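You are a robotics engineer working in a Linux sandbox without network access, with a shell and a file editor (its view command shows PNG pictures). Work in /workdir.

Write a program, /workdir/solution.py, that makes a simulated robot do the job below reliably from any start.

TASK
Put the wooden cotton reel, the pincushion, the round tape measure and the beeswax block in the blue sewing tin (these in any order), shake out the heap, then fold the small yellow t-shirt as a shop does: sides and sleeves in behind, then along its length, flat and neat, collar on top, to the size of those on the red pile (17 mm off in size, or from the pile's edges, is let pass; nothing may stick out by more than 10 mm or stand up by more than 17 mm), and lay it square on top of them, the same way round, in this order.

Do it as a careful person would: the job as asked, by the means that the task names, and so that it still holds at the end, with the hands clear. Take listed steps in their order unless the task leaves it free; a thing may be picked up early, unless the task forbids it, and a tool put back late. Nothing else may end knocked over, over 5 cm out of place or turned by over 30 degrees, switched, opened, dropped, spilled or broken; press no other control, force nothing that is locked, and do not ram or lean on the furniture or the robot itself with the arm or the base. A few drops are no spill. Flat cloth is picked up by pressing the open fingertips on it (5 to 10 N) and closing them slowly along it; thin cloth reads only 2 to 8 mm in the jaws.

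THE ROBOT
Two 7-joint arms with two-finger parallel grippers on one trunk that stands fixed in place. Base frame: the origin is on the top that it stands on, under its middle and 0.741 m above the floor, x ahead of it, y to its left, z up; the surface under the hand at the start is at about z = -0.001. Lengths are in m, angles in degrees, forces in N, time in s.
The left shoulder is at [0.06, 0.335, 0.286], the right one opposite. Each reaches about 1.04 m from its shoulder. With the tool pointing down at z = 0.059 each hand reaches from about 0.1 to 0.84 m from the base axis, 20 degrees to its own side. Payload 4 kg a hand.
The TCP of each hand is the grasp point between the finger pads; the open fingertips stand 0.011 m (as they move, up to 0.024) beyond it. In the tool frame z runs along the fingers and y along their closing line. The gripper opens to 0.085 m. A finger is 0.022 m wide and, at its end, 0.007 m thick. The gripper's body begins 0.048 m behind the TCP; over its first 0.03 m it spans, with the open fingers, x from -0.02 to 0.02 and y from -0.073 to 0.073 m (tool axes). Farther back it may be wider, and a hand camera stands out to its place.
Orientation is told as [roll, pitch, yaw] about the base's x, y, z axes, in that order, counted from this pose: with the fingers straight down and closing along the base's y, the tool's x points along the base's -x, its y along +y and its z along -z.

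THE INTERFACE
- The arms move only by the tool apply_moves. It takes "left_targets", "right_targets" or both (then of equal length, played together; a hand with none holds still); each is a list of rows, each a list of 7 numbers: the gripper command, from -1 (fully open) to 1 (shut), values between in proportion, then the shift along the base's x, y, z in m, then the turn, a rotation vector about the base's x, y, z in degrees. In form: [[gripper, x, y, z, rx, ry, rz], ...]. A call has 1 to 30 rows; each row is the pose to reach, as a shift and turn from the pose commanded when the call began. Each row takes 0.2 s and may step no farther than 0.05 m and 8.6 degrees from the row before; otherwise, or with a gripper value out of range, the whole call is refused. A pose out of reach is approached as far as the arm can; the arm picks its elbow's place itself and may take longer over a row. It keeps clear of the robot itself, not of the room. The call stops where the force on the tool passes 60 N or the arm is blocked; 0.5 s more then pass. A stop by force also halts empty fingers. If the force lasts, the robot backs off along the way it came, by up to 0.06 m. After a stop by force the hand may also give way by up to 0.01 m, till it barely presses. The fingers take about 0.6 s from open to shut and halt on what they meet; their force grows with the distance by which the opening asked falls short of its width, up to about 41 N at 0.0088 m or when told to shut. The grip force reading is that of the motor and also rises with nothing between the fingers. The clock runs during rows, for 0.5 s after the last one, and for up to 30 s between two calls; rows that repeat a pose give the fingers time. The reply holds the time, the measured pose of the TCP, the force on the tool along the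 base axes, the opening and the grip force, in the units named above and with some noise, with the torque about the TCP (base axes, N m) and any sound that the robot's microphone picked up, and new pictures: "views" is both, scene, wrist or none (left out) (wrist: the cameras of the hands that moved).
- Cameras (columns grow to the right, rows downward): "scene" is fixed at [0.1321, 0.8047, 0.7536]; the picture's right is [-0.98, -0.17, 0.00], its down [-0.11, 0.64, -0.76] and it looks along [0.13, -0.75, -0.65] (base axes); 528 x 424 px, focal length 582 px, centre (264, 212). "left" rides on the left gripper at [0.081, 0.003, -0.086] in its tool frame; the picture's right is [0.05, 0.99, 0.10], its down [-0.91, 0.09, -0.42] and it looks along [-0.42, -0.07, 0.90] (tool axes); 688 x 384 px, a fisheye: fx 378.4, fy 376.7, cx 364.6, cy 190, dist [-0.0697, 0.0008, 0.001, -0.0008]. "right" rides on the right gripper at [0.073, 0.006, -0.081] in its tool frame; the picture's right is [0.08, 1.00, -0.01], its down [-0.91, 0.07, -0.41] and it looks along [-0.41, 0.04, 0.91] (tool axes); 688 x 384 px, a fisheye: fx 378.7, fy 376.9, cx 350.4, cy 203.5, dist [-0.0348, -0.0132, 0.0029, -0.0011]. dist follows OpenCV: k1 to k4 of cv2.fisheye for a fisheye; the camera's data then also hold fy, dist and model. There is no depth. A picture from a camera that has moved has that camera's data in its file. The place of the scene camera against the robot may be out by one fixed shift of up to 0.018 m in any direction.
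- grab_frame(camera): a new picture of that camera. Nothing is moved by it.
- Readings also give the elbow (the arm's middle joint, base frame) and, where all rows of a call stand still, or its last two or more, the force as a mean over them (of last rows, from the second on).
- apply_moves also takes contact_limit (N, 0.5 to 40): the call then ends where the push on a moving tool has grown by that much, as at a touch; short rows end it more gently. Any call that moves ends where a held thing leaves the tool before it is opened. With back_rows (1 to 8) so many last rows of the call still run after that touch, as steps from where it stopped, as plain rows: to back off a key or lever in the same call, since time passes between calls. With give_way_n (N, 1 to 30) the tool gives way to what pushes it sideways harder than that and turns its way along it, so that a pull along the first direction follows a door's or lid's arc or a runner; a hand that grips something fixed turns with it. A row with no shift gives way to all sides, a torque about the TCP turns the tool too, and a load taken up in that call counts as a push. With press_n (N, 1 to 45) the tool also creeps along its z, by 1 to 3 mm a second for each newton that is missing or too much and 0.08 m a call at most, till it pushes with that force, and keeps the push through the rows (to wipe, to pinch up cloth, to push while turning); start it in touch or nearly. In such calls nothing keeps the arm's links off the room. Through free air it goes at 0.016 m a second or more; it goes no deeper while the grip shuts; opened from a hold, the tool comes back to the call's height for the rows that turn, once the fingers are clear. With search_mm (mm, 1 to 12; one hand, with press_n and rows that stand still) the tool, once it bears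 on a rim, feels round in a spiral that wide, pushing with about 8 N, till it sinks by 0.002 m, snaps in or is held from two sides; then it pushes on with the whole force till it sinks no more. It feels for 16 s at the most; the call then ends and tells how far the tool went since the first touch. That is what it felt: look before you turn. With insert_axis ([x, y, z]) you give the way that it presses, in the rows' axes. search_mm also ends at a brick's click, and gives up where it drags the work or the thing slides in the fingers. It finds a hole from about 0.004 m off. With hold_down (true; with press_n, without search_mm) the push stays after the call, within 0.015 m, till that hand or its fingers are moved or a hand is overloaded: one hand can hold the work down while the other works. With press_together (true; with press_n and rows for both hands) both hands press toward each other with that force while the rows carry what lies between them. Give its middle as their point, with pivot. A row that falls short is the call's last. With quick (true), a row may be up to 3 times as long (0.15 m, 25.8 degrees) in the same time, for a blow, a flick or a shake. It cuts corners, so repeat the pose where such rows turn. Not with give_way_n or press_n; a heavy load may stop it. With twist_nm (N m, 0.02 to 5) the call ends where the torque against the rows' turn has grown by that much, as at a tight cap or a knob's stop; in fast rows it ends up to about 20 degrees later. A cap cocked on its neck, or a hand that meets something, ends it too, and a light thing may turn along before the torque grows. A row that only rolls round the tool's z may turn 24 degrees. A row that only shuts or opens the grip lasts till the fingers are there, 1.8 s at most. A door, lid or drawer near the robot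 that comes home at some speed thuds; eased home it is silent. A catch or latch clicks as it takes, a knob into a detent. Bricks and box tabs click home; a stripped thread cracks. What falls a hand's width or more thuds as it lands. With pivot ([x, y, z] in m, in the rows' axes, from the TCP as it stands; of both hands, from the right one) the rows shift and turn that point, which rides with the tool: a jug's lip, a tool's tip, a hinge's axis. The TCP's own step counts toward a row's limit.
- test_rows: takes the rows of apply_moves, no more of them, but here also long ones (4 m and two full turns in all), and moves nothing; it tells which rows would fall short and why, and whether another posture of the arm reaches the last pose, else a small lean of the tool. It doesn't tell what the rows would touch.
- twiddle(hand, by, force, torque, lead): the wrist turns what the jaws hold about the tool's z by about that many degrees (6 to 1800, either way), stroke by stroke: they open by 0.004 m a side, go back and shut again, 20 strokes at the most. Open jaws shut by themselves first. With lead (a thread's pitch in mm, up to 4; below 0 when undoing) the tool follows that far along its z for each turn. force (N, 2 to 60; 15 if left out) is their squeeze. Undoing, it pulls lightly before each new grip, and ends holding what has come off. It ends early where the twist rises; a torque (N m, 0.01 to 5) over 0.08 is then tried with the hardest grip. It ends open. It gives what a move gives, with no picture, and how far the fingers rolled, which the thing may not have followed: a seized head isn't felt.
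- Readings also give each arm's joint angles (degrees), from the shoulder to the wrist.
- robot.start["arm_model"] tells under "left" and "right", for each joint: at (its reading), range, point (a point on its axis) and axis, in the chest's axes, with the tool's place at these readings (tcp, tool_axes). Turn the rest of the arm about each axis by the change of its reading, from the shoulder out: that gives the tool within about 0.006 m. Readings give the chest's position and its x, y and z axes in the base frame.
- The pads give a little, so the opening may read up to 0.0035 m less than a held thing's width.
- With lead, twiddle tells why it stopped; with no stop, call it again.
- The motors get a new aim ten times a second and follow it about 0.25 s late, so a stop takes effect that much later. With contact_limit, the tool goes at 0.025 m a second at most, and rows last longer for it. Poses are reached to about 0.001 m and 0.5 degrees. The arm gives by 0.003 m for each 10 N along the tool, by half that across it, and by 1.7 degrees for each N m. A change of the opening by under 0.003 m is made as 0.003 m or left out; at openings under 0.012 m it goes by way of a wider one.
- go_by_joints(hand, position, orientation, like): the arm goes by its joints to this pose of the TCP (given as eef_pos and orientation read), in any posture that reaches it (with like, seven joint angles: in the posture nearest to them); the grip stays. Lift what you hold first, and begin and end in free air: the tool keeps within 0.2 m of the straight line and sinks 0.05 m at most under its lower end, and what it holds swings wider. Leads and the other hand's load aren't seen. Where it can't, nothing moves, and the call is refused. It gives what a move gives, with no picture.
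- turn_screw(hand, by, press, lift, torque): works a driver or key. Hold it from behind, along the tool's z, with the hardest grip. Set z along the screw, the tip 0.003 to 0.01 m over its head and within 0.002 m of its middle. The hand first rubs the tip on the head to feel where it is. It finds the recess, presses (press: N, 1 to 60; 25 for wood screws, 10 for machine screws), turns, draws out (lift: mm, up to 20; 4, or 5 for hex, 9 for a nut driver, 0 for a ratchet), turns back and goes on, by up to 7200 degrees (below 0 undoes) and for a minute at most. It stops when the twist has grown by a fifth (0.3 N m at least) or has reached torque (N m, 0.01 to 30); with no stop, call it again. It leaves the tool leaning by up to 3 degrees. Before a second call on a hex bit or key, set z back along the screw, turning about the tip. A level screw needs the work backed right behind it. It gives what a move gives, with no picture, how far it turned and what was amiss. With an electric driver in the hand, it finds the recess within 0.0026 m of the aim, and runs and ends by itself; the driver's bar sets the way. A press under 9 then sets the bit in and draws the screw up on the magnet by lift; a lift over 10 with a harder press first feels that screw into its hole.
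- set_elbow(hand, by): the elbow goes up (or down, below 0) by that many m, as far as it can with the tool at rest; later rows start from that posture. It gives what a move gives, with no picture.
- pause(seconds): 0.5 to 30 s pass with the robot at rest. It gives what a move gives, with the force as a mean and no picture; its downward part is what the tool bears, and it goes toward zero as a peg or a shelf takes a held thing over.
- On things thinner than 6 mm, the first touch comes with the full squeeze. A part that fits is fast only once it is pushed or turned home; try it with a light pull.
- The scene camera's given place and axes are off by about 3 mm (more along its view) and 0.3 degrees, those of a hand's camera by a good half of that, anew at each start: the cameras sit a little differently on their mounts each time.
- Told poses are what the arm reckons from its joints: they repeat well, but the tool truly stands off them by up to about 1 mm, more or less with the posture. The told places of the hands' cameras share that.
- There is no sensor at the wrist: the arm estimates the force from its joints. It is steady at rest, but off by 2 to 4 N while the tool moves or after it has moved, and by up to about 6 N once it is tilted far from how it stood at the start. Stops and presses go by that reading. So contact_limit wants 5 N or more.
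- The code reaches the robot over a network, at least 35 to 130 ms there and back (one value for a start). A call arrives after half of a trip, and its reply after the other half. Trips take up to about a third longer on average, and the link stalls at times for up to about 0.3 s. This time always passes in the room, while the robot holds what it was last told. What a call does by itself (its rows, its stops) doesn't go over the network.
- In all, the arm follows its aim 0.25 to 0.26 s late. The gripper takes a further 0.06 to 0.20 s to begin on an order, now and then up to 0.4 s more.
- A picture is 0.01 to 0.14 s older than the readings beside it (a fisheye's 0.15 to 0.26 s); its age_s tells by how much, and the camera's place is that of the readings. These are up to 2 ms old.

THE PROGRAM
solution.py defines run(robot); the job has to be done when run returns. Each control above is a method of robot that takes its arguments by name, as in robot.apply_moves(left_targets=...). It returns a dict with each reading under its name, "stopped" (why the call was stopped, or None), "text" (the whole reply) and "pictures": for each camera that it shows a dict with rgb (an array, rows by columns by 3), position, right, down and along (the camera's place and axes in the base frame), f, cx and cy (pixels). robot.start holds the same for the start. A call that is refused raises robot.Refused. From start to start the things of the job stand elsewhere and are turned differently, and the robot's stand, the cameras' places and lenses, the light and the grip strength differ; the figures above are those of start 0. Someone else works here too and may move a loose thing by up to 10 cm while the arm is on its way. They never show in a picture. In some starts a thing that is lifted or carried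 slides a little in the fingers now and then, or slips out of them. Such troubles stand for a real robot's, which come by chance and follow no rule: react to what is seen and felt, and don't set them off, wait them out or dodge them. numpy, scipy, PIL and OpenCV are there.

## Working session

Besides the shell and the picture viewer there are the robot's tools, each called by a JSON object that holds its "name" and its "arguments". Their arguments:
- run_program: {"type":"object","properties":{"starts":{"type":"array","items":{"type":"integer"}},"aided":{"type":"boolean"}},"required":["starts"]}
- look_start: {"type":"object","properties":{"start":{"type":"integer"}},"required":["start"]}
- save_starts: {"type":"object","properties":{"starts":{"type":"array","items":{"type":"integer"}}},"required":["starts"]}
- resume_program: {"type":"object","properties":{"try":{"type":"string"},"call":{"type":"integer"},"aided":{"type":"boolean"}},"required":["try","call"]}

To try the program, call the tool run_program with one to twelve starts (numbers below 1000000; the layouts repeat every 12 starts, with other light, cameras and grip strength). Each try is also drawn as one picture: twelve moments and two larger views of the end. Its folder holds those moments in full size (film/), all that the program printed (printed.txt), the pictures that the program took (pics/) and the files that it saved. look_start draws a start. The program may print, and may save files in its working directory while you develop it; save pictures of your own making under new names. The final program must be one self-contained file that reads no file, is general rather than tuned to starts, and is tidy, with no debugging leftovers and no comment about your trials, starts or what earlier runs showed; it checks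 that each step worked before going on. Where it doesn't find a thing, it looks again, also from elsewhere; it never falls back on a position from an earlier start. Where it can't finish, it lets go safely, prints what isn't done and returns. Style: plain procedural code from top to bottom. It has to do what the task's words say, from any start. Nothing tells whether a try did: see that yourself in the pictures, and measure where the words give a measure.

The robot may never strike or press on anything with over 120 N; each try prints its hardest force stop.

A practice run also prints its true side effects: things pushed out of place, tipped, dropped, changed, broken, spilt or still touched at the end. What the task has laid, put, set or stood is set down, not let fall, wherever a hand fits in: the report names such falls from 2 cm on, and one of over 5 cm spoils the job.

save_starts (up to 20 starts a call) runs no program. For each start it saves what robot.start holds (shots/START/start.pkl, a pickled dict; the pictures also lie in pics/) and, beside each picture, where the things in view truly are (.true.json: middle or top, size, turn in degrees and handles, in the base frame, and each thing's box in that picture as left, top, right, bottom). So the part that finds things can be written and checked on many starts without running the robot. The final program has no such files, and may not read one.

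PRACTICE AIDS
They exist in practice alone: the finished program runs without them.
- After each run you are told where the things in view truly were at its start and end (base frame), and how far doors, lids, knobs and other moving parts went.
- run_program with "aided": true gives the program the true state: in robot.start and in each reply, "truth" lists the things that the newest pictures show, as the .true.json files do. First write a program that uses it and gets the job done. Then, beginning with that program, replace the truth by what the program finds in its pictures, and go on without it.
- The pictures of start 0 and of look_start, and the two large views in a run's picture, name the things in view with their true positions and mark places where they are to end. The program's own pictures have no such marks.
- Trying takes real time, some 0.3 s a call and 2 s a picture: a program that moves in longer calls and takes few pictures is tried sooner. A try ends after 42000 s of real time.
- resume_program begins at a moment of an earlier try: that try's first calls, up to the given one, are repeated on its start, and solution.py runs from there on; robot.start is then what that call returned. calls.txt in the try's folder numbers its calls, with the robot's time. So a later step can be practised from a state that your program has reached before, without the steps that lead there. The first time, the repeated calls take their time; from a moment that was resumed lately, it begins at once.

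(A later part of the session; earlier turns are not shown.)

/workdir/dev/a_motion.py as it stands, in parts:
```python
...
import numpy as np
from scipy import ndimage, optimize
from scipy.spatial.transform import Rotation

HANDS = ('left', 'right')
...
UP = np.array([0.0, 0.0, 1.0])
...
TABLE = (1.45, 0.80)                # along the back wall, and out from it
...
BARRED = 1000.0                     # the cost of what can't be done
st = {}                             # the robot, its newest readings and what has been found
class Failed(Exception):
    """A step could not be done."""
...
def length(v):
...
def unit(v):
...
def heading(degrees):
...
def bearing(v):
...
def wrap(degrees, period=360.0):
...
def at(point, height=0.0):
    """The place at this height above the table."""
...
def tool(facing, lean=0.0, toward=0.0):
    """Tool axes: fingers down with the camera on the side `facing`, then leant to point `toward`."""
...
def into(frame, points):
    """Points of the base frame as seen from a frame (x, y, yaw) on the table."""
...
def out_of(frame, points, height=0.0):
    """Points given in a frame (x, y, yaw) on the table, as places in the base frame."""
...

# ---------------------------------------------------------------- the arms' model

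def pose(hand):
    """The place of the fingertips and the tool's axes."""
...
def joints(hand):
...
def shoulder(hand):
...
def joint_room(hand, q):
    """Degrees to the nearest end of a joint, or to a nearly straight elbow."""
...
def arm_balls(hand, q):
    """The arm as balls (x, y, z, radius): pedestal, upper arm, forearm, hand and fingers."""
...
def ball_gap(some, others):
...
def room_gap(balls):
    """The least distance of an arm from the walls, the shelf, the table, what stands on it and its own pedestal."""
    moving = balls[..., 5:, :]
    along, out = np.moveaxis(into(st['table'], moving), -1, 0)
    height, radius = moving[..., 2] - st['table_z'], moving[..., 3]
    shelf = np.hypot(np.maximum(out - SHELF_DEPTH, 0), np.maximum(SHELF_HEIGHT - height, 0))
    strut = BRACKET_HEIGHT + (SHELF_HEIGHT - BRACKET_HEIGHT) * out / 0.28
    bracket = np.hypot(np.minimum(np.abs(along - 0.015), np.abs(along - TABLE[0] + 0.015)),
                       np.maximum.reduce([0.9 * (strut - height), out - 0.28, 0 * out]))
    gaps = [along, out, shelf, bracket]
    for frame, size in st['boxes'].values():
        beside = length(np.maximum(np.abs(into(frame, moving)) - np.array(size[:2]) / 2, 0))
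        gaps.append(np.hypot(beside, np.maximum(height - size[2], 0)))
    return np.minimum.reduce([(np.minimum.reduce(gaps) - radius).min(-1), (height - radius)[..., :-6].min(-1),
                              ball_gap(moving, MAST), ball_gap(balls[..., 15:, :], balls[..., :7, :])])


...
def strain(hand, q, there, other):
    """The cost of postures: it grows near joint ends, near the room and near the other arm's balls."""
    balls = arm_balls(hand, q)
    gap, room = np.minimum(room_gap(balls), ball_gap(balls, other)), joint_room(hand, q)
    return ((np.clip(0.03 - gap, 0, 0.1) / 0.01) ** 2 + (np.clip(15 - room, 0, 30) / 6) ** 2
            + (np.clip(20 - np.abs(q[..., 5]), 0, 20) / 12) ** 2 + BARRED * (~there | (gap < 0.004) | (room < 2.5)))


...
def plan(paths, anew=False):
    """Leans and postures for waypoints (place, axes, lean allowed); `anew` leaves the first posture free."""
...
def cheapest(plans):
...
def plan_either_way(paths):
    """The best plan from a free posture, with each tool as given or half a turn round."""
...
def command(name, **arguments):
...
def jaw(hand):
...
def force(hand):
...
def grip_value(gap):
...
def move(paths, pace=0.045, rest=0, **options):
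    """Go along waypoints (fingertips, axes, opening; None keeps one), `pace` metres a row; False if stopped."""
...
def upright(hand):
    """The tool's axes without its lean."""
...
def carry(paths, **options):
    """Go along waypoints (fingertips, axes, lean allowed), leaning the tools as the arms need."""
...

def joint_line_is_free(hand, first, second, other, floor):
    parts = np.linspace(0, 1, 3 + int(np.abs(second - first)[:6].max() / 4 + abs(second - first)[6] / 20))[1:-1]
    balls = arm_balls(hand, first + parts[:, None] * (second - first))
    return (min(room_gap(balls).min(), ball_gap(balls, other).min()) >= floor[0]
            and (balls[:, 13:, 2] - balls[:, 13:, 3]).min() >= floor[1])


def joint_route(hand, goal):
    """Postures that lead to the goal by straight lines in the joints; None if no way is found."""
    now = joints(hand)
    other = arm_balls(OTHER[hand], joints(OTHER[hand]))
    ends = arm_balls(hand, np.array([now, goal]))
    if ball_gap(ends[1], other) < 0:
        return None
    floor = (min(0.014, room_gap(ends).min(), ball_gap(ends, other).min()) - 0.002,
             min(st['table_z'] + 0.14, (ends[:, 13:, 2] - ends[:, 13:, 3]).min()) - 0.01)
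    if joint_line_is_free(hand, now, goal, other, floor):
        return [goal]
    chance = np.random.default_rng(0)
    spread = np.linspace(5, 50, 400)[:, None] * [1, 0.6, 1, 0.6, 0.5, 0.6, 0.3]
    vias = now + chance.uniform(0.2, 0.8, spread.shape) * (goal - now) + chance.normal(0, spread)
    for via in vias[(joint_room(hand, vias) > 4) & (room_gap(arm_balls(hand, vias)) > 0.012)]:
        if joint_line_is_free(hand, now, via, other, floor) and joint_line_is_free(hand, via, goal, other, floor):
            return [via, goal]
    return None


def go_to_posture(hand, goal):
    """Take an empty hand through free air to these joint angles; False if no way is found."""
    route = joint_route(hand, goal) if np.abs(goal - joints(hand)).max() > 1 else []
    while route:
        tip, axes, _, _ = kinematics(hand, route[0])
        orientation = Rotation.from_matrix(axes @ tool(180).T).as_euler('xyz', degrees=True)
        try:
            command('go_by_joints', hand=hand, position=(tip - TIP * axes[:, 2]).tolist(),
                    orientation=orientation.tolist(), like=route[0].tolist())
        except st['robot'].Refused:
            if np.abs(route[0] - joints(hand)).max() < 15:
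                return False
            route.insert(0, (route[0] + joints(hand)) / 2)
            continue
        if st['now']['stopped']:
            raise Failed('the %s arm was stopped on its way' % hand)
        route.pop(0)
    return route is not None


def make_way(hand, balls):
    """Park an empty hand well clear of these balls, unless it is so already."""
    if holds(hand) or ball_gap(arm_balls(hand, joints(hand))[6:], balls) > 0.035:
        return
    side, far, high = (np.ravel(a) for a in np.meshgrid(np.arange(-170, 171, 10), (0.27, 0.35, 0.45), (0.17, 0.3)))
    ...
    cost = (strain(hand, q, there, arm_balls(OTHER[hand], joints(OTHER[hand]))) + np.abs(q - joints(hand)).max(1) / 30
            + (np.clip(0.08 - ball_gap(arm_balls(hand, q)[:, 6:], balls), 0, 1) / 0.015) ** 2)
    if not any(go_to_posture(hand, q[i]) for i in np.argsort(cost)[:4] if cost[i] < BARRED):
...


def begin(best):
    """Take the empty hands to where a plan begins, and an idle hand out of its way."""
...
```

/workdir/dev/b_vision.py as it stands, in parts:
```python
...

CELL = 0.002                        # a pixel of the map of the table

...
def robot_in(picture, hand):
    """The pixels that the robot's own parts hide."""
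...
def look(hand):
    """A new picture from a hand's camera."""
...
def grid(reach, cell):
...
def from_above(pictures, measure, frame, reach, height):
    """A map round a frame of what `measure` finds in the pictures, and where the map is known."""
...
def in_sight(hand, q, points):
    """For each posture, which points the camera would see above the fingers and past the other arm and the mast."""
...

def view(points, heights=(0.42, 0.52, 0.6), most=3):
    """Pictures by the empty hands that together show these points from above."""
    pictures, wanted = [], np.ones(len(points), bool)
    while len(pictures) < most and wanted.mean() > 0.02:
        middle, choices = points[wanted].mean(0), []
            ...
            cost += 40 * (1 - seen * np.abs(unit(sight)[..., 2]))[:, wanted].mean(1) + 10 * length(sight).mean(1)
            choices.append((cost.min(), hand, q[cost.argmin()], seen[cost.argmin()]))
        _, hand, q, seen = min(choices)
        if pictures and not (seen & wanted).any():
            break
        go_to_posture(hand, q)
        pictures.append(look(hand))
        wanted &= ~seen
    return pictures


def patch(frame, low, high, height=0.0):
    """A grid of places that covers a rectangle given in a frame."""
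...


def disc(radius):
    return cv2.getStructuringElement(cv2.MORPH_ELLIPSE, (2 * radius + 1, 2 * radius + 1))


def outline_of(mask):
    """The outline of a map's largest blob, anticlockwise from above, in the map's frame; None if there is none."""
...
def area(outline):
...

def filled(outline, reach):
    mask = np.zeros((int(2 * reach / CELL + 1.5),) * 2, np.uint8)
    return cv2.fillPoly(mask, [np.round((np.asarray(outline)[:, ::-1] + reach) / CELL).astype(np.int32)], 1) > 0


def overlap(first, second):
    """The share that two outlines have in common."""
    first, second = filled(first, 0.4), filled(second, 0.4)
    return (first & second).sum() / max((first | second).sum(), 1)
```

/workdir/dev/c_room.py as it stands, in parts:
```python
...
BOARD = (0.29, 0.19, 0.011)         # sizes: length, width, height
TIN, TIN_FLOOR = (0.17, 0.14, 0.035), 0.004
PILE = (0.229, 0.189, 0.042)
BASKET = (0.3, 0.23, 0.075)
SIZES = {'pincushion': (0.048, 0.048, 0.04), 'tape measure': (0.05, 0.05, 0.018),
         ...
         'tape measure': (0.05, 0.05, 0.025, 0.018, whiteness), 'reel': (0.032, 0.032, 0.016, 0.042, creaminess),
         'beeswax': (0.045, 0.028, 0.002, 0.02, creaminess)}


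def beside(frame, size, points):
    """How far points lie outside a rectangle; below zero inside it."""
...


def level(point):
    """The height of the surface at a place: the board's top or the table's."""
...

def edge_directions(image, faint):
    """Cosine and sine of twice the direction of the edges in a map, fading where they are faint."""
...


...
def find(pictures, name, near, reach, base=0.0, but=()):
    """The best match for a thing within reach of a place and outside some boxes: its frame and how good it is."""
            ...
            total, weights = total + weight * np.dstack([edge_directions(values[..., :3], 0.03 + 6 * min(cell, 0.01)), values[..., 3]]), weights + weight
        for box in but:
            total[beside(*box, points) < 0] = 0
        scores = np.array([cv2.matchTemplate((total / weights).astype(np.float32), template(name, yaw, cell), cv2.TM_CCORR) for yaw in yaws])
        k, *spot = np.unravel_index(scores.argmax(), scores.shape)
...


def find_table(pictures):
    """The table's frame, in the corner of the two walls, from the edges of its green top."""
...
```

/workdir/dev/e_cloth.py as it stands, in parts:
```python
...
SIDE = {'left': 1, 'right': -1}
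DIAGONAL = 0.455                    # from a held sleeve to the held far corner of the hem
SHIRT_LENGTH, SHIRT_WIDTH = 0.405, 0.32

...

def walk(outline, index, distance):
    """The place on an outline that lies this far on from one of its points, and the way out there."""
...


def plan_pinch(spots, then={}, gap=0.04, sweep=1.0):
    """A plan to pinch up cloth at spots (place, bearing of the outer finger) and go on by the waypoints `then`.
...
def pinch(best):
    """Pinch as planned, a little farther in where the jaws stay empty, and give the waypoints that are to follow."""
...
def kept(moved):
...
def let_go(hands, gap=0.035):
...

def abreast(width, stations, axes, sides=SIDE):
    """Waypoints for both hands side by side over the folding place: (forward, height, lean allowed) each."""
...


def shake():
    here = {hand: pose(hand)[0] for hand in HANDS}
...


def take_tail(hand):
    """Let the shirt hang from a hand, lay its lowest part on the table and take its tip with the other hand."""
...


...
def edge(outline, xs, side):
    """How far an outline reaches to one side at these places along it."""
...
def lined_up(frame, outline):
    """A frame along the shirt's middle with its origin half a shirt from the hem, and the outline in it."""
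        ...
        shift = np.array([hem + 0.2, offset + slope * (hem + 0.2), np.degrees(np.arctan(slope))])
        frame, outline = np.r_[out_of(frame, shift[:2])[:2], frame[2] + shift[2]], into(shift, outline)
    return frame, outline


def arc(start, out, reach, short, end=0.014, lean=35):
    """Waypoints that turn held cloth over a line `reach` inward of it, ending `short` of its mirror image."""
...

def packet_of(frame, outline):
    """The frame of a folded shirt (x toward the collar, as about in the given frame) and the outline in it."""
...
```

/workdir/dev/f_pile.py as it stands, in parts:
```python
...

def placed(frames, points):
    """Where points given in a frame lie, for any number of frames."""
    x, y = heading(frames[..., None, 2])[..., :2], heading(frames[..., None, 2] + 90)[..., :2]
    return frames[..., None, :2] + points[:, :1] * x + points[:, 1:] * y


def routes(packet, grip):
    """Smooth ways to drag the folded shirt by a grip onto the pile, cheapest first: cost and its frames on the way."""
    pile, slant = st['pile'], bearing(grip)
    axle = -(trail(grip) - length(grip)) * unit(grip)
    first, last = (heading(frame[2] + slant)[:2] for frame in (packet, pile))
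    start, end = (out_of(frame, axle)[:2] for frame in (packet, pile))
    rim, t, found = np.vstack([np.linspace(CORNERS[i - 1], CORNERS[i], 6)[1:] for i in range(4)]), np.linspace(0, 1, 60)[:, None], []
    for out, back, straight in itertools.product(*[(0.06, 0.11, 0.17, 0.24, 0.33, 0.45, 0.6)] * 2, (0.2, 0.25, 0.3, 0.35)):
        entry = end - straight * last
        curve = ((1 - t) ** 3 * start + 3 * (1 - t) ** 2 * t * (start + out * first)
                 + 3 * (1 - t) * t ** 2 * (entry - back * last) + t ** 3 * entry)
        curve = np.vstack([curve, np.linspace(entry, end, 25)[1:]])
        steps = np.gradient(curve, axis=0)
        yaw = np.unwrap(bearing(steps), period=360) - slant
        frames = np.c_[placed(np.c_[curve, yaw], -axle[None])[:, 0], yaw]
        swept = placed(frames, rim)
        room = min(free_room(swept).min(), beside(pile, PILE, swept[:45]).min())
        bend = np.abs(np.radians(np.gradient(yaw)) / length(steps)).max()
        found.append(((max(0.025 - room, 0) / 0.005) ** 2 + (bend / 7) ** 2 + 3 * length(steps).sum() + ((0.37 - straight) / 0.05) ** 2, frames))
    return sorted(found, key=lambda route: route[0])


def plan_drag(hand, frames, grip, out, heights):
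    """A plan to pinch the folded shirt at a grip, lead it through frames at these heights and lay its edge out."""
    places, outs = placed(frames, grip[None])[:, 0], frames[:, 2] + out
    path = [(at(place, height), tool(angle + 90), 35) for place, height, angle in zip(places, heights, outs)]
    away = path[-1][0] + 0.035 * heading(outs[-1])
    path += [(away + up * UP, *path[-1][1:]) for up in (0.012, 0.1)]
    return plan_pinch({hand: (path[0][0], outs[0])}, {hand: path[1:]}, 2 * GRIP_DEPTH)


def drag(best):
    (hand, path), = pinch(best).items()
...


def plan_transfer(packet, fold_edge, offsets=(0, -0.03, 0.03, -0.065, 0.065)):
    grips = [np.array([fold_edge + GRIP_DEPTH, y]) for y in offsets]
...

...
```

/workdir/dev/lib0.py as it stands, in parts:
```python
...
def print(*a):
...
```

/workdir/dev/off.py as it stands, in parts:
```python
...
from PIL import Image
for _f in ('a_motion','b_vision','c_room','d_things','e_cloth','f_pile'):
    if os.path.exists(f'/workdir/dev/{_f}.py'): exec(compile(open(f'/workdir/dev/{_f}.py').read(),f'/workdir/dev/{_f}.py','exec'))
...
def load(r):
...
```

View /workdir/pics/a.png

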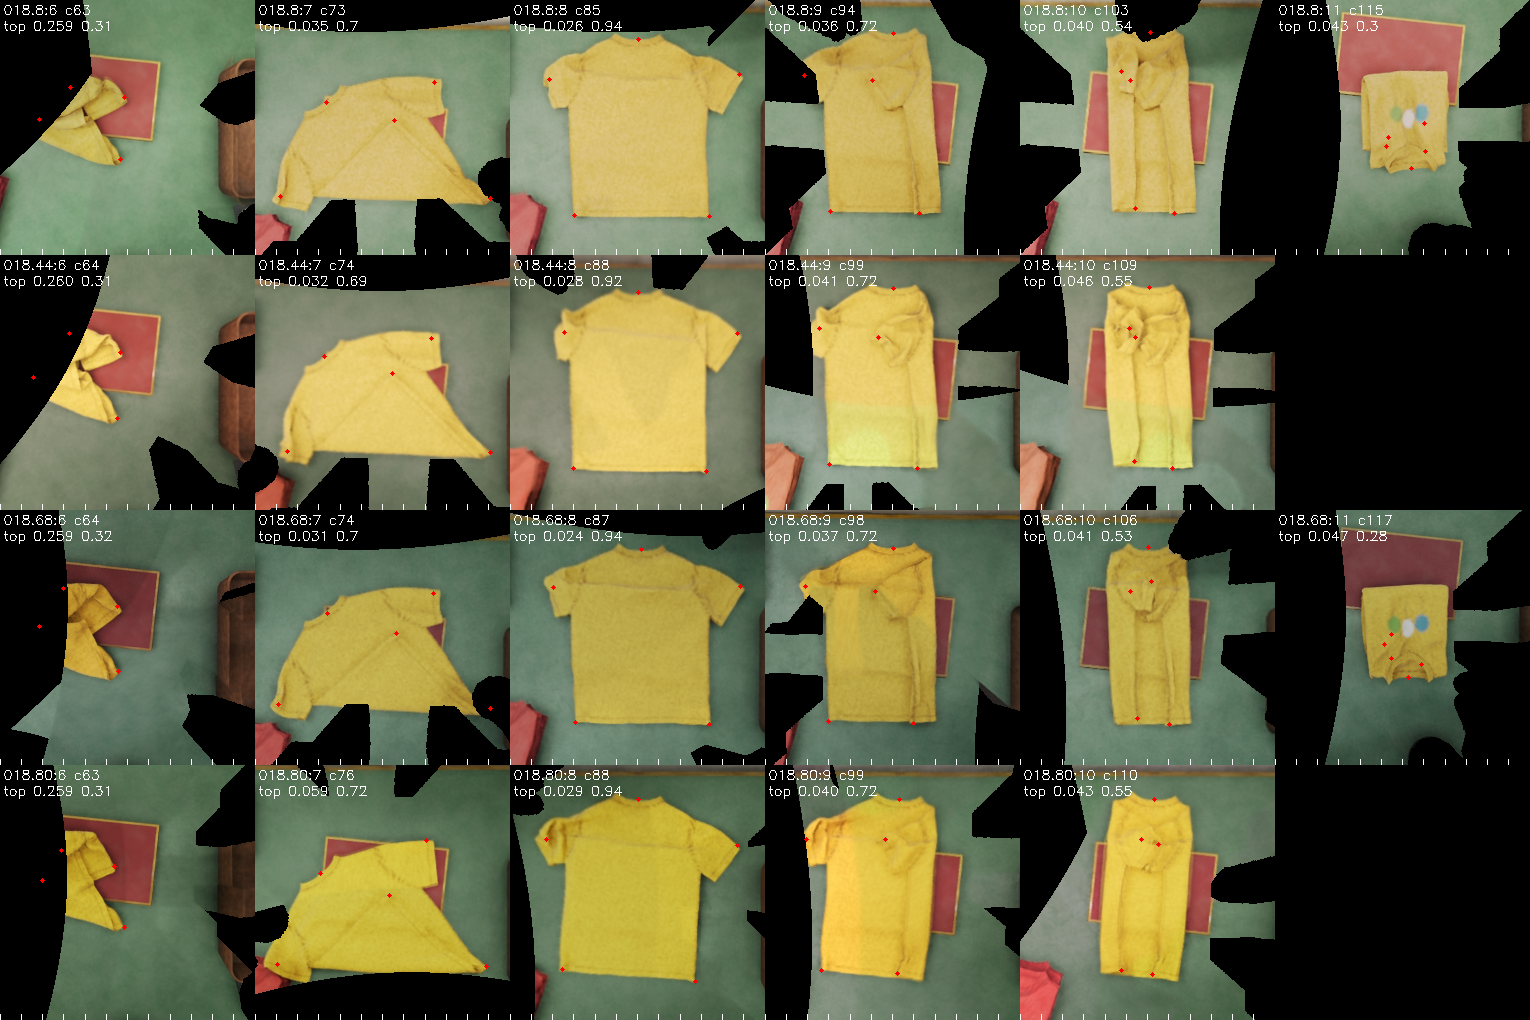

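```bash
cd /workdir && cat > /tmp/m.py <<'E'
exec(open('/workdir/dev/off.py').read())
A=[];O=[]
for n in (8,32,44,68,92):
    sh=load(f'018.{n}'); gs=sorted({p['group'] for p in sh if 'group' in p})
    def o(k,h): return outline_of(cv2.morphologyEx((from_above([p for p in sh if p.get('group')==gs[k]],yellowness,st['place'],0.4,h)[0]>0.22).astype(np.uint8),cv2.MORPH_OPEN,disc(3)))
    A.append(o(7,0.008)); f,oo=lined_up(st['place'],o(8,0.004)); O.append(oo); print(into(st['place'],f),f[2]-st['place'][2])
for S in (A,O):
    m=outline_of(np.mean([filled(a,0.4) for a in S],0)>0.3); ap=cv2.approxPolyDP((m*1000).astype(np.float32),5,True)[:,0]
    print(ap.round().astype(int).tolist(),[round(overlap(ap/1000,a),2) for a in S])
E
python3 /tmp/m.py | sed 's/np.float64//g'
```

```text
[-0.006 -0.   ] 3.0664852915702916
[-0.004 -0.006] 3.665185062133382
[-0.006 -0.   ] 1.8233651913488096
[ 0.003 -0.006] 1.9641143880645568
[-0.023 -0.002] 3.766665563025361
[[-124, 258], [-138, 234], [-146, 180], [-112, 156], [-132, -240], [-114, -256], [-56, -190], [20, -148], [70, -108], [88, -154], [112, -140], [162, -138], [172, -34], [148, 72], [150, 96], [128, 116], [124, 132], [98, 152], [84, 184], [68, 186], [-20, 236]] [(0.97), (0.96), (0.96), (0.95), (0.95)]
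[[-202, -162], [-28, -160], [34, -168], [26, -196], [108, -254], [140, -228], [172, -180], [174, -146], [230, -64], [220, -40], [220, 4], [236, 38], [200, 110], [192, 162], [174, 178], [158, 210], [124, 216], [70, 202], [56, 160], [-188, 160], [-208, -132]] [(0.98), (0.96), (0.96), (0.96), (0.93)]
```

```bash
cd /workdir && cp -r dev dev/../dev_bak1 && python3 - <<'E'
import re
def sub(f,a,b):
    s=open(f).read(); assert a in s,(f,a); open(f,'w').write(s.replace(a,b))
A='/workdir/dev/a_motion.py'
s=open(A).read()
i=s.index("    if joint_line_is_free(hand, now, goal, other, floor):"); j=s.index("def go_to_posture")
s=s[:i]+'''    chance = np.random.default_rng(0)
    spread = np.linspace(4, 45, 240)[:, None] * [1, 0.6, 1, 0.6, 0.5, 0.6, 0.3]
    vias = now + np.clip(chance.uniform(-0.3, 1.3, (len(spread), 1)), 0, 1) * (goal - now) + chance.normal(0, spread)
    nodes = np.vstack([now, goal, vias[(joint_room(hand, vias) > 4) & is_free(hand, vias, other, floor)]])
    costs = np.abs(nodes[:, None] - nodes).max(2) + 15
    for _ in range(1500):
        route, onward = [0], csgraph.dijkstra(costs, indices=1, return_predecessors=True)[1]
        if onward[0] < 0:
            break
        while route[-1] != 1 and is_free(hand, joint_line(nodes[route[-1]], nodes[onward[route[-1]]]), other, floor).all():
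            route.append(onward[route[-1]])
        if route[-1] == 1:
            return list(nodes[route[1:]])
        costs[route[-1], onward[route[-1]]] = costs[onward[route[-1]], route[-1]] = np.inf
    return None


'''+s[j:]
i=s.index("def joint_line_is_free"); j=s.index("def joint_route")
s=s[:i]+'''def joint_line(first, second):
    return np.linspace(first, second, 3 + int(np.abs(second - first)[:6].max() / 4 + abs(second - first)[6] / 20))[1:-1]


def is_free(hand, q, other, floor):
    """Which postures keep the least gap and the hand's least height given in `floor`."""
    balls = arm_balls(hand, q)
    return (np.minimum(room_gap(balls), ball_gap(balls, other)) >= floor[0]) & ((balls[:, 13:, 2] - balls[:, 13:, 3]).min(1) >= floor[1])


'''+s[j:]
s=s.replace("from scipy import ndimage, optimize\n","from scipy import ndimage\nfrom scipy.sparse import csgraph\n")
s=s.replace('''# ---------------------------------------------------------------- the arms' model''','''def placed(frames, points):
    """Where points given in a frame lie, for any number of frames."""
    x, y = heading(frames[..., None, 2])[..., :2], heading(frames[..., None, 2] + 90)[..., :2]
    return frames[..., None, :2] + points[:, :1] * x + points[:, 1:] * y


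def shifted(frame, x, y=0.0, yaw=0.0):
    return np.r_[out_of(frame, (x, y))[:2], frame[2] + yaw]


def lattice(low, high, count=8):
    return np.reshape(np.stack(np.meshgrid(*np.linspace(low, high, count).T), -1), (-1, 2))


def patch(frame, low, high, height=0.0):
    """Places that cover a rectangle given in a frame."""
    return out_of(frame, lattice(low, high), height)


def footprint(size, count=6):
    return lattice(-np.array(size[:2]) / 2, np.array(size[:2]) / 2, count)


def beside(frame, size, points):
    """How far points lie outside a rectangle; below zero inside it."""
    out = np.abs(into(frame, points)) - np.array(size[:2]) / 2
    return length(np.maximum(out, 0)) + np.minimum(out.max(-1), 0)


def lack(value, wanted, scale):
    """A cost that grows as a value falls short of what is wanted."""
    return (np.maximum(wanted - value, 0) / scale) ** 2


# ---------------------------------------------------------------- the arms' model''')
s=s.replace('''        beside = length(np.maximum(np.abs(into(frame, moving)) - np.array(size[:2]) / 2, 0))
        gaps.append(np.hypot(beside, np.maximum(height - size[2], 0)))
''','''        gaps.append(np.hypot(np.maximum(beside(frame, size, moving), 0), np.maximum(height - size[2], 0)))
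''')
s=s.replace('''    return ((np.clip(0.03 - gap, 0, 0.1) / 0.01) ** 2 + (np.clip(15 - room, 0, 30) / 6) ** 2
            + (np.clip(20 - np.abs(q[..., 5]), 0, 20) / 12) ** 2 + BARRED * (~there | (gap < 0.004) | (room < 2.5)))''',
'''    return lack(gap, 0.03, 0.01) + lack(room, 15, 6) + lack(np.abs(q[..., 5]), 20, 12) + BARRED * (~there | (gap < 0.004) | (room < 2.5))''')
s=s.replace("+ (np.clip(0.08 - ball_gap(arm_balls(hand, q)[:, 6:], balls), 0, 1) / 0.015) ** 2)","+ lack(ball_gap(arm_balls(hand, q)[:, 6:], balls), 0.08, 0.015))")
open(A,'w').write(s)

B='/workdir/dev/b_vision.py'
s=open(B).read()
i=s.index("def patch("); j=s.index("def disc")
s=s[:i]+s[j:]
s=s.replace('''            choices.append((cost.min(), hand, q[cost.argmin()], seen[cost.argmin()]))
        _, hand, q, seen = min(choices)
        if pictures and not (seen & wanted).any():
            break
        go_to_posture(hand, q)
        pictures.append(look(hand))
        wanted &= ~seen
''','''            choices += [(cost[i], hand, q[i], seen[i]) for i in np.argsort(cost)[:3]]
        for _, hand, q, seen in sorted(choices, key=lambda choice: choice[0]):
            if pictures and not (seen & wanted).any():
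                return pictures
            if go_to_posture(hand, q):
                break
        pictures.append(look(hand))
        wanted &= ~in_sight(hand, joints(hand)[None], points)[0][0]
''')
open(B,'w').write(s)

C='/workdir/dev/c_room.py'
s=open(C).read()
i=s.index("def beside("); j=s.index("def edge_directions")
s=s[:i]+'''def level(points):
    """The height of the highest surface under some places: the table's, the board's or the pile's."""
    return max(size[2] * float(np.min(beside(st[name], size, points)) < 0) for name, size in (('board', BOARD), ('pile', PILE)))


def free_room(points, but=None):
    """How far places on the table lie from its edges, the robot's feet and what stands on it."""
    along, out = np.moveaxis(into(st['table'], points), -1, 0)
    gaps = [along, out, TABLE[0] - along, TABLE[1] - out, length(points[..., :2]) - 0.05]
    gaps += [length(points[..., :2] - shoulder(hand)[:2]) - 0.055 for hand in HANDS]
    return np.min(gaps + [beside(*box, points) for name, box in st['boxes'].items() if name != but], 0)


'''+s[j:]
s+='''

def find_furnishings(pictures):
    """Find the board with the tin, the pile and the baskets; False if one of them is in doubt."""
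    middle = out_of(st['table'], np.array(TABLE) / 2)
    st['tin'], tin = find(pictures, 'tin', middle, 0.7, BOARD[2])
    st['board'], board = find(pictures, 'board', st['tin'], 0.15)
    st['pile'], pile = find(pictures, 'pile', middle, 0.7, but=[(st['board'], BOARD)])
    st['boxes'], scores = {'pile': (st['pile'], PILE)}, [tin, board, pile]
    for name in ('one basket', 'other basket'):
        frame, score = find(pictures, 'basket', middle, 0.7, but=[(st['board'], BOARD), *st['boxes'].values()])
        st['boxes'][name] = (frame, BASKET)
        scores.append(score)
    return min(scores) > SURE


def feel_table():
    """Find the table's height by resting the fingertips on a bare place."""
    spots = patch(st['table'], (0.2, 0.14), (1.25, 0.38))
    spots = spots[np.argsort(-np.minimum(free_room(spots), beside(st['board'], BOARD, spots)))[:4]]
    best = cheapest([plan({hand: [(spot + up * UP, upright(hand), slack) for up, slack in ((0.15, 25), (0.018, -25), (0, -25))]}, True)
                     for spot in spots for hand in HANDS])
    begin(best)
    (hand, path), = best['path'].items()
    move({hand: [(*path[1], 0.02)]})
    for _ in range(3):
        command('apply_moves', **{hand + '_targets': [[grip_value(0.02), 0, 0, 0, 0, 0, 0]] * 12}, press_n=6)
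        if force(hand)[2] > 2:
            break
    st['table_z'] = pose(hand)[0][2]
    move({hand: path[:1]})


def survey():
    start = st['robot'].start
    pictures = [dict(start['pictures'][hand], hidden=robot_in(start['pictures'][hand], hand)) for hand in HANDS]
    find_table(pictures)
    for parts in (2, 4):
        for low, high in itertools.pairwise(np.linspace(0.05, TABLE[0] - 0.05, parts + 1)):
            points = patch(st['table'], (low, 0.1), (high, 0.68), 0.04)
            pictures += view(points[free_room(points) > -0.2], heights=(0.45, 0.55, 0.62), most=2, enough=0.88)
            find_table(pictures)
        if find_furnishings(pictures):
            return feel_table()
    raise Failed('the tin, the pile or a basket is not to be seen')
'''
s=s.replace("BASKET = (0.3, 0.23, 0.075)","BASKET = (0.3, 0.23, 0.085)").replace("view(points[free_room(points) > -0.2],","view(points,")
s=s.replace("""         'beeswax': (0.045, 0.028, 0.002, 0.02, creaminess)}
""","""         'beeswax': (0.045, 0.028, 0.002, 0.02, creaminess)}
SURE = 0.72                         # the least score of a match that is believed
""")
s=s.replace('''        for box in but:
            total[beside(*box, points) < 0] = 0
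''','''        total[beside(shifted(st['table'], TABLE[0] / 2, TABLE[1] / 2), TABLE, points) > 0.02] = 0
        for box in but:
            total[beside(*box, points) < 0] = 0
''')
open(C,'w').write(s)
sub(B,"def view(points, heights=(0.42, 0.52, 0.6), most=3):","def view(points, heights=(0.42, 0.52, 0.6), most=2, enough=0.98):")
sub(B,"wanted.mean() > 0.02","wanted.mean() > 1 - enough")
E
cat > dev/d_things.py <<'E'


# ---------------------------------------------------------------- the tin and the small things

SLOTS = {'pincushion': (-0.031, 0.031), 'tape measure': (-0.03, -0.031), 'reel': (0.037, 0.033), 'beeswax': (0.037, -0.03)}


def in_tin(frame):
    return beside(st['tin'], TIN, frame) < -0.01


def locate(pictures, name, near, reach, but=()):
    """The frame of a thing that stands on the table, on the board or in the tin; None if it is not seen."""
    frame, score = find(pictures, name, near, reach, level(near), but)
    frame, score = find(pictures, name, frame, 0.012, level(frame) + (TIN_FLOOR if name != 'tin' and in_tin(frame) else 0), but)
    return frame if score > SURE else None


def see_tin(near):
    """Look at the tin, searching more widely if need be, and give the pictures."""
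    for reach, heights in ((0.14, (0.36, 0.42)), (0.3, (0.45, 0.55)), (0.6, (0.55, 0.62))):
        pictures = view(patch(near, (-reach, -0.8 * reach), (reach, 0.8 * reach), 0.02), heights, enough=0.9)
        frame = locate(pictures, 'tin', near, reach + 0.06)
        if frame is not None:
            st['tin'] = np.r_[frame[:2], st['tin'][2] + wrap(frame[2] - st['tin'][2], 180)]
            return pictures
    raise Failed('the tin is not to be seen')


def see_things():
    """Find the board, the tin and the four small things anew."""
    pictures, st['things'] = see_tin(st['board']), {}
    frame, score = find(pictures, 'board', st['board'], 0.11)
    if score > SURE:
        st['board'] = frame
    for reach in (0.24, 0.3, 0.5):
        for name in (name for name in SIZES if name not in st['things']):
            frame = locate(pictures, name, st['board'], reach, [(frame, SIZES[other]) for other, frame in st['things'].items()])
            if frame is not None:
                st['things'][name] = frame
        if len(st['things']) == len(SIZES):
            return
        pictures = view(patch(st['board'], (-reach, -reach), (reach, reach), 0.02), (0.45, 0.55), most=3)
    raise Failed('not to be seen: ' + ', '.join(name for name in SIZES if name not in st['things']))


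def finger_room(name, closing, gap):
    """How near the open fingers come to the tin and to the other things."""
    fingers = out_of(np.r_[st['things'][name][:2], closing], [(x * (gap / 2 + 0.006), y) for x in (-1, 1) for y in (-0.007, 0.007)])
    gaps = [beside(st['tin'], TIN, fingers) - 0.003]
    gaps += [length(fingers[:, :2] - frame[:2]) - SIZES[other][0] / 2 for other, frame in st['things'].items() if other != name]
    return np.min(gaps) - 0.007


def plan_lift(start, end, closings, lift):
    """A plan to go down to one place and over to another, with the closing line's bearing at each."""
    first, second = (tool(closing + 90) for closing in closings)
    top = max(start[2], end[2]) + lift
    path = [(start + 0.15 * UP, first, 8), (start + 0.06 * UP, first, 0), (start, first, 0), (np.r_[start[:2], top], first, 0),
            (np.r_[end[:2], top], second, 0), (end, second, 0)]
    return cheapest([plan_either_way({hand: path}) for hand in HANDS])


def take_over(best, gap, least):
    """Grip, carry and set down as planned, unless the jaws hold less than `least`."""
    begin(best)
    (hand, path), = best['path'].items()
    if move({hand: [(*path[1], gap)]}) and move({hand: [path[2]]}, contact_limit=10):
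        move({hand: [(None, None, 0.0)]})
        if jaw(hand) > least and move({hand: path[3:-1]}, pace=0.02) and jaw(hand) > least:
            move({hand: path[-1:]}, contact_limit=8)
    move({hand: [(None, None, gap)]})
    carry({hand: [(pose(hand)[0] + up * UP, upright(hand), slack) for up, slack in ((0.06, 0), (0.14, 25))]})


def plan_into_tin(name, gap):
    frame, (long, wide, high) = st['things'][name], SIZES[name]
    closings = frame[2] + np.array([90]) if long > wide else np.arange(0, 180, 10)
    closing = max(closings, key=lambda c: min(finger_room(name, c, gap), 0.015) - abs(wrap(c - st['tin'][2], 180)) / 20000)
    slots = out_of(st['tin'], np.array([(1, 1), (1, -1), (-1, 1), (-1, -1)]) * SLOTS[name], level(st['tin']) + TIN_FLOOR)
    slot = max(slots, key=lambda slot: min([0.055] + [length(slot[:2] - other[:2]) for other in st['things'].values() if in_tin(other)]))
    above = (0.002 if high < 0.03 else 0.006) * UP
    return plan_lift(at(frame, level(frame)) + above, slot + above, (closing, closing + wrap(st['tin'][2] - closing, 180)), 0.048)


def put_in_tin(name):
    """Go above a thing, see whether it is still there, and carry it to a free quarter of the tin."""
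    gap = SIZES[name][1] + 0.014
    best = plan_into_tin(name, gap)
    begin(best)
    frame = locate([look(*best['path'])], name, st['things'][name], 0.012)
    if frame is not None:
        st['things'][name] = frame
        take_over(plan_into_tin(name, gap), gap, 0.01)


def fill_tin():
    for _ in range(14):
        see_things()
        outside = [name for name in SIZES if not in_tin(st['things'][name])]
        if not outside:
            return
        put_in_tin(outside[0])
    raise Failed('not in the tin: ' + ', '.join(outside))


def plan_tin(goal):
    """A plan to carry the tin by one of its short walls."""
    walls = [[out_of(frame, (end * (TIN[0] / 2 + 0.001), 0), level(frame) + 0.011) for frame in (st['tin'], goal)] for end in (1, -1)]
    return cheapest([plan_lift(*wall, (st['tin'][2], goal[2]), 0.018) for wall in walls])


def move_tin(goal):
    st['boxes'].pop('tin', None)
    for _ in range(4):
        best = plan_tin(goal)
        begin(best)
        frame = locate([look(*best['path'])], 'tin', st['tin'], 0.11)
        if frame is None or length(frame[:2] - st['tin'][:2]) < 0.006:
            take_over(best, 0.024, -1)
            st['tin'] = np.r_[pose(*best['path'])[0][:2] + goal[:2] - best['path'][next(iter(best['path']))][-1][0][:2], goal[2]]
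        see_tin(st['tin'])
        if length(st['tin'][:2] - goal[:2]) < 0.015 and abs(st['tin'][2] - goal[2]) < 10:
            st['boxes']['tin'] = (st['tin'], (*TIN[:2], level(st['tin']) + TIN_FLOOR + SIZES['reel'][2]))
            return
    raise Failed('the tin does not get to its place')
E
python3 - <<'E'
s=open('/workdir/dev/e_cloth.py').read()
def cut(s,a,b,new):
    i=s.index(a); j=s.index(b,i) if b else len(s); return s[:i]+new+s[j:]
s=cut(s,"SHIRT_LENGTH, SHIRT_WIDTH","def walk",'''
# The shirt's outline on the folding place: laid down by a sleeve and the far corner of the hem, and lying open.
ACROSS = np.array([(-124, 258), (-146, 180), (-112, 156), (-132, -240), (-114, -256), (-56, -190), (70, -108), (88, -150),
                   (162, -138), (172, -34), (150, 96), (84, 184), (-20, 236)]) / 1000
OPEN = np.array([(-200, -160), (45, -162), (35, -200), (110, -245), (175, -175), (222, -55), (222, 55), (175, 175),
                 (110, 245), (35, 200), (45, 162), (-200, 160)]) / 1000


def cloth_map(pictures, frame, height):
    """Where the pictures show yellow cloth round a frame, and where they show the table at all."""
    yellow, known = from_above(pictures, yellowness, frame, REACH, height)
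    yellow *= free_room(out_of(frame, grid(REACH, CELL)), but='pile') > 0
    return cv2.morphologyEx((yellow > 0.22).astype(np.uint8), cv2.MORPH_OPEN, disc(3)), known


def see_cloth(frame, points, height=0.004, heights=(0.42, 0.52, 0.6), rounds=3):
    """The outline of the yellow cloth in a frame, from pictures of these points and of where it goes on beyond them."""
    pictures = []
    for _ in range(rounds):
        pictures += view(points, heights, enough=0.95)
        st['cloth'], known = cloth_map(pictures, frame, height)
        outline = outline_of(st['cloth'])
        if outline is None or area(outline) < 0.002:
            outline, points = None, patch(frame, (-0.3, -0.3), (0.3, 0.3))
            continue
        unseen = ~known & (cv2.dilate(filled(outline).astype(np.uint8), disc(3)) > 0)
        if unseen.sum() < 25:
            break
        points = out_of(frame, grid(REACH, CELL)[~known & (cv2.dilate(unseen.astype(np.uint8), disc(15)) > 0)][::20], height)
    if outline is None:
        raise Failed('the yellow shirt is not to be seen')
    return outline


''')
s=cut(s,"def abreast","def shake",'''def abreast(width, stations, axes):
    """Waypoints for both hands side by side over the folding place: (forward, height, lean allowed) each."""
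    return {hand: [(out_of(st['place'], (x, SIDE[hand] * width / 2), height), axes[hand], slack) for x, height, slack in stations]
            for hand in HANDS}


''')
s=cut(s,"def take_tail","def edge",'''def take_tip(hand, frame, outline, tip, deep, closing, gap):
    """Pinch the cloth a little way in from a tip of its outline, with the closing line turned so far from the tip."""
    inward = unit(outline[length(outline - tip) < 0.05].mean(0) - tip)
    closing += frame[2] + bearing(inward)
    then = abreast(DIAGONAL, [(0.0, 0.37, 60), (0.17, 0.29, 60), (-0.11, 0.04, 46)], dict.fromkeys(HANDS, tool(closing + 90)))
    pinch(plan_pinch({hand: (out_of(frame, tip + deep * inward), closing)}, then, gap, sweep=0))


def take_tail():
    """Let the shirt hang from the left hand, lay its lowest part on the table and take its tip with the right hand."""
    place, axes = st['place'], upright('left')
    path = [(pose('left')[0] + 0.1 * UP, axes, 46), (out_of(place, (-0.07, -0.1), 0.57), axes, 86),
            (out_of(place, (-0.08, -0.12), 0.52), axes, 86), (out_of(place, (0.06, 0.24), 0.24), axes, 60)]
    make_way('right', arm_balls('left', plan({'left': path}, True)['q']['left']).reshape(-1, 4))
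    kept(carry({'left': path[:2]}, rest=2))
    kept(carry({'left': path[2:]}))
    frame = shifted(np.r_[path[3][0][:2], bearing(path[2][0] - path[3][0])], 0.3)
    outline = see_cloth(frame, patch(frame, (-0.06, -0.13), (0.14, 0.13)), heights=(0.33, 0.42), rounds=1)
    take_tip('right', frame, outline, outline[length(outline - [-0.3, 0]).argmax()], 0.03, 90, 0.05)


def lay_across():
    """Stretch the shirt between the hands, shake it out, lay it down and give its outline."""
    axes = {hand: upright(hand) for hand in HANDS}
    raised = abreast(DIAGONAL, [(0.0, 0.37, 60)], axes)
    kept(carry({hand: [(pose(hand)[0] + 0.06 * UP, axes[hand], 46)] + raised[hand] for hand in HANDS}))
    shake()
    kept(carry(abreast(DIAGONAL - 0.01, [(0.17, 0.31, 60), (0.17, 0.27, 60), (-0.11, 0.02, 35)], axes)))
    let_go(HANDS)
    return see_cloth(st['place'], patch(st['place'], (-0.1, -0.2), (0.2, 0.2)), 0.008, rounds=2)


def plan_shoulders(outline):
    """A plan to take the shoulders of a shirt that lies across, let it hang and lay it open."""
    place, spots = st['place'], {}
    cuff = (outline @ [0.8, -0.6]).argmax()
    for hand in HANDS:
        point, out = walk(outline, cuff, 0.29 + SIDE[hand] * (0.072 + P['wide'][hand]))
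        spots[hand] = (out_of(place, point - 0.028 * out), place[2] + bearing(out))
    stations = [(0.03, 0.15, 60), (-0.1, 0.42, 60), *[(-0.23, 0.41, 60)] * 3, (-0.22, 0.36, 60), (-0.12, 0.3, 60), (0.15, 0.06, 46), (0.165, 0.008, 35)]
    return plan_pinch(spots, abreast(0.12 + 0.9 * sum(P['wide'].values()), stations, dict.fromkeys(HANDS, tool(place[2] + 90))))


''')
s=s.replace("frame, outline = np.r_[out_of(frame, shift[:2])[:2], frame[2] + shift[2]], into(shift, outline)","frame, outline = shifted(frame, *shift), into(shift, outline)")
s=cut(s,"def arc","def packet_of",'''def arc(start, out, reach, end):
    """Waypoints that turn held cloth over a line `reach` inward of it, leave it `end` above the surface and go clear."""
    line, path = start - reach * heading(out), []
    end += level(patch(np.r_[line[:2], out], (-reach - 0.03, -0.02), (-reach + 0.03, 0.02)))
    for angle in range(30, 181, 30):
        part = angle / 180
        across, up, _ = (reach - 0.004 * part) * heading(angle)
        path.append((line + across * heading(out) + (0.003 + 0.85 * up + end * part) * UP,
                     tool(out + 90, 35 * max(0, 1.5 * part - 0.5), out), 35))
    away = path[-1][0] - 0.025 * heading(out)
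    return path + [(away + up * UP, *path[-1][1:]) for up in (0.02, 0.1)]


def plan_fold(grips, out, end, gap):
    """A plan to pinch cloth at two grips (place, distance from the fold) and fold it over."""
    return cheapest([plan_pinch({hand: (place, out) for hand, (place, _) in zip(HANDS, order)},
                                {hand: arc(place, out, reach, end) for hand, (place, reach) in zip(HANDS, order)}, gap)
                     for order in (grips, grips[::-1])])


def plan_side(frame, outline, side, line):
    """A plan to fold a side in by its hem and its sleeve."""
    sleeve = np.arange(0.03, 0.14, 0.004)
    xs = np.array([-0.16, sleeve[(ndimage.uniform_filter1d(side * edge(outline, sleeve, side), 7) + P['high'] * sleeve).argmax()]])
    ys = edge(outline, xs, side) - side * 0.024
    return plan_fold([(out_of(frame, (x, y)), side * (y - line) + more) for x, y, more in zip(xs, ys, P['more'])], frame[2] + 90 * side, 0.012, 0.04)


def plan_length(frame, outline):
    """A plan to fold the collar end over the hem end by the shoulders."""
    ys = np.array([-0.07, 0.07]) + (edge(outline, 0.1, 1) + edge(outline, 0.1, -1)) / 2
    xs = edge(outline[:, ::-1], ys, 1) - 0.04
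    line = outline[:, 0].max() - PILE[0] - 0.007
    return plan_fold([(out_of(frame, (x, y), 0.003), x - line) for x, y in zip(xs, ys)], frame[2], 0.015, 0.05)


def lead_cloth(best, pace=0.03):
    """Pinch cloth, lead it as planned, and open the fingers on the last two steps."""
    then = pinch(best)
    kept(move({hand: path[:-2] for hand, path in then.items()}, pace))
    move({hand: [(None, None, 0.025)] + path[-2:] for hand, path in then.items()}, 0.02)


''')
open('/workdir/dev/e_cloth.py','w').write(s)

s=open('/workdir/dev/b_vision.py').read()
s=s.replace("CELL = 0.002                        # a pixel of the map of the table","CELL, REACH = 0.002, 0.4            # a pixel of a map of the table, and how far a map reaches from its middle")
s=s.replace('''def filled(outline, reach):
    mask = np.zeros((int(2 * reach / CELL + 1.5),) * 2, np.uint8)
    return cv2.fillPoly(mask, [np.round((np.asarray(outline)[:, ::-1] + reach) / CELL)''','''def filled(outline, reach=REACH):
    mask = np.zeros((int(2 * reach / CELL + 1.5),) * 2, np.uint8)
    return cv2.fillPoly(mask, [np.round((np.asarray(outline)[:, ::-1] + reach) / CELL)''').replace("filled(first, 0.4), filled(second, 0.4)","filled(first), filled(second)")
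open('/workdir/dev/b_vision.py','w').write(s)

s=open('/workdir/dev/f_pile.py').read()
s=cut(s,"def placed","def routes","")
s=cut(s,"def drag","def plan_transfer","")
s=s.replace("min(free_room(swept).min(),","min(free_room(swept, but='pile').min(),").replace("(max(0.025 - room, 0) / 0.005) ** 2","lack(room, 0.025, 0.005)")
s=s.replace("plan_pinch({hand: (path[0][0], outs[0])}","plan_pinch({hand: (at(places[0], 0.004), outs[0])}")
open('/workdir/dev/f_pile.py','w').write(s)
E
cat > dev/y_params.py <<'E'
P = dict(wide={'left': 0.11, 'right': 0.1}, high=0.15, more=(0.005, 0.007))
E
sed -i "s/'f_pile'):/'f_pile','g_job','y_params'):/" dev/off.py
cat > dev/lay.py <<'E'
"""perceived layouts from run 023 / 018 -> dev/seen.pkl"""
exec(open('/workdir/dev/off.py').read())
out={}
for i in range(12):
    if i==8:
        load('027.68'); st['boxes']={'pile':(st['pile'],PILE),'a':(np.array([0.449,0.638,-41]),BASKET),'b':(np.array([0.268,-0.4,-14]),BASKET)}; st['tin']=np.array([0.421,-0.092,166]); heap=[0.178,-0.023]
    else:
        sh=load(f'023.{i}'); ps=[p for p in sh if p['tag'] in('start','right part','left part')]; find_table(ps); print(i,find_furnishings(ps),end=' ')
        st['pile'][2]=st['table'][2]-90+wrap(st['pile'][2]-st['table'][2]+90,180)
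        f=shifted(st['table'],0.6,0.5); heap=out_of(f,outline_of(cloth_map(sh,f,0.01)[0]).mean(0))[:2]
    out[i]={k:st[k] for k in('table','table_z','boxes','tin','board','pile')}; out[i]['heap']=np.array(heap)
pickle.dump(out,open('/workdir/dev/seen.pkl','wb'))
E
python3 dev/lay.py; nproc
cat > /tmp/ps.py <<'E'
exec(open('/workdir/dev/off.py').read())
import time, multiprocessing as mp
S=pickle.load(open('dev/seen.pkl','rb'))
def setup(i):
    st.update(S[i]); st['now']=pickle.load(open(f'shots/{i}/start.pkl','rb')); st['gap']={h:0.03 for h in HANDS}
def costs(a):
    i,f=a; setup(i); st['place']=f; ac,op=outline_of(filled(ACROSS)),outline_of(filled(OPEN)); strip=outline_of(filled(np.clip(OPEN,[-1,-.095],[1,.095])))
    return [plan_shoulders(ac)['cost'],plan_side(f,op,-1,-.094)['cost'],plan_side(f,op,1,.094)['cost'],plan_length(f,strip)['cost']]
if __name__=='__main__':
  for i in map(int,sys.argv[1:]):
    setup(i); t=time.time()
    F=np.array([shifted(st['table'],u,v,y-90) for u in np.arange(0.3,1.2,0.03) for v in np.arange(0.24,0.5,0.025) for y in range(-60,61,15)])
    rim=np.vstack([outline_of(filled(x))[::20] for x in (OPEN,ACROSS)])
    room=free_room(placed(F,rim)).min(1); F=F[room>0.008]; room=room[room>0.008]
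    d=np.array([length(F[:,:2]-shoulder(h)[:2]) for h in HANDS]); k=np.argsort(d.max(0)+0.002*np.abs(wrap(F[:,2])))[:40]
    with mp.Pool(8) as p: C=np.array(p.map(costs,[(i,f) for f in F[k]]))
    print('L',i,len(F),'cands',round(time.time()-t),'s')
    for j in np.argsort(C.sum(1))[:3]: print('  ',into(st['table'],F[k[j]]),round(F[k[j],2]-st['table'][2]+90),'base',F[k[j]].round(2),'room',room[k[j]].round(3),C[j].round())
E
OMP_NUM_THREADS=1 python3 /tmp/ps.py 4 7 11 0 9 1
```

```text
0 True 1 True 2 True 3 True 4 True 5 True 6 True 7 True 9 True 10 True 11 True 2
L 4 48 cands 102 s
   [0.66 0.29] -45 base [  0.42  -0.36 -46.  ] room 0.009 [  11.   17.   13. 5079.]
   [0.63  0.315] -60 base [  0.4   -0.39 -61.  ] room 0.02 [1028.    4.   12. 5086.]
   [0.66  0.265] -30 base [  0.45  -0.36 -31.  ] room 0.009 [   8. 2061.   13. 5109.]
L 7 69 cands 95 s
   [0.6  0.29] 0 base [ 0.33  0.03 39.  ] room 0.016 [18.  7.  7. 37.]
   [0.66 0.29] -30 base [0.29 0.08 9.  ] room 0.021 [  15.   16.   13. 1066.]
   [0.63 0.29] 0 base [ 0.31  0.06 39.  ] room 0.03 [  24.    6.   16. 2046.]
L 11 78 cands 93 s
   [0.6  0.29] 0 base [ 0.32  0.02 33.5 ] room 0.014 [16.  7.  7. 78.]
   [0.63  0.265] -15 base [ 0.32  0.06 18.5 ] room 0.035 [ 11.   6.   7. 173.]
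   [0.63 0.29] -15 base [ 0.3   0.05 18.5 ] room 0.033 [  16.    5.    8. 1046.]
L 0 149 cands 85 s
   [0.57  0.315] 15 base [ 0.36  0.19 25.5 ] room 0.031 [10.  2.  4. 41.]
   [0.54 0.29] 0 base [ 0.39  0.16 10.5 ] room 0.026 [ 3.  4.  4. 59.]
   [0.57 0.34] 15 base [ 0.34  0.18 25.5 ] room 0.008 [16.  3. 16. 41.]
L 9 134 cands 79 s
   [0.57 0.29] 15 base [ 0.36  0.19 26.25] room 0.019 [11.  4.  5. 49.]
   [0.57 0.29] 0 base [ 0.36  0.19 11.25] room 0.014 [ 8.  3.  5. 94.]
   [0.6   0.265] 0 base [ 0.38  0.22 11.25] room 0.037 [  6.   3.  11. 166.]
L 1 211 cands 80 s
   [0.63  0.315] 15 base [ 0.42  0.19 16.  ] room 0.019 [ 6.  2.  3. 49.]
   [0.63  0.365] 15 base [ 0.37  0.19 16.  ] room 0.021 [ 6.  2.  4. 56.]
   [0.63  0.365] 30 base [ 0.37  0.19 31.  ] room 0.01 [21.  3.  4. 43.]
```

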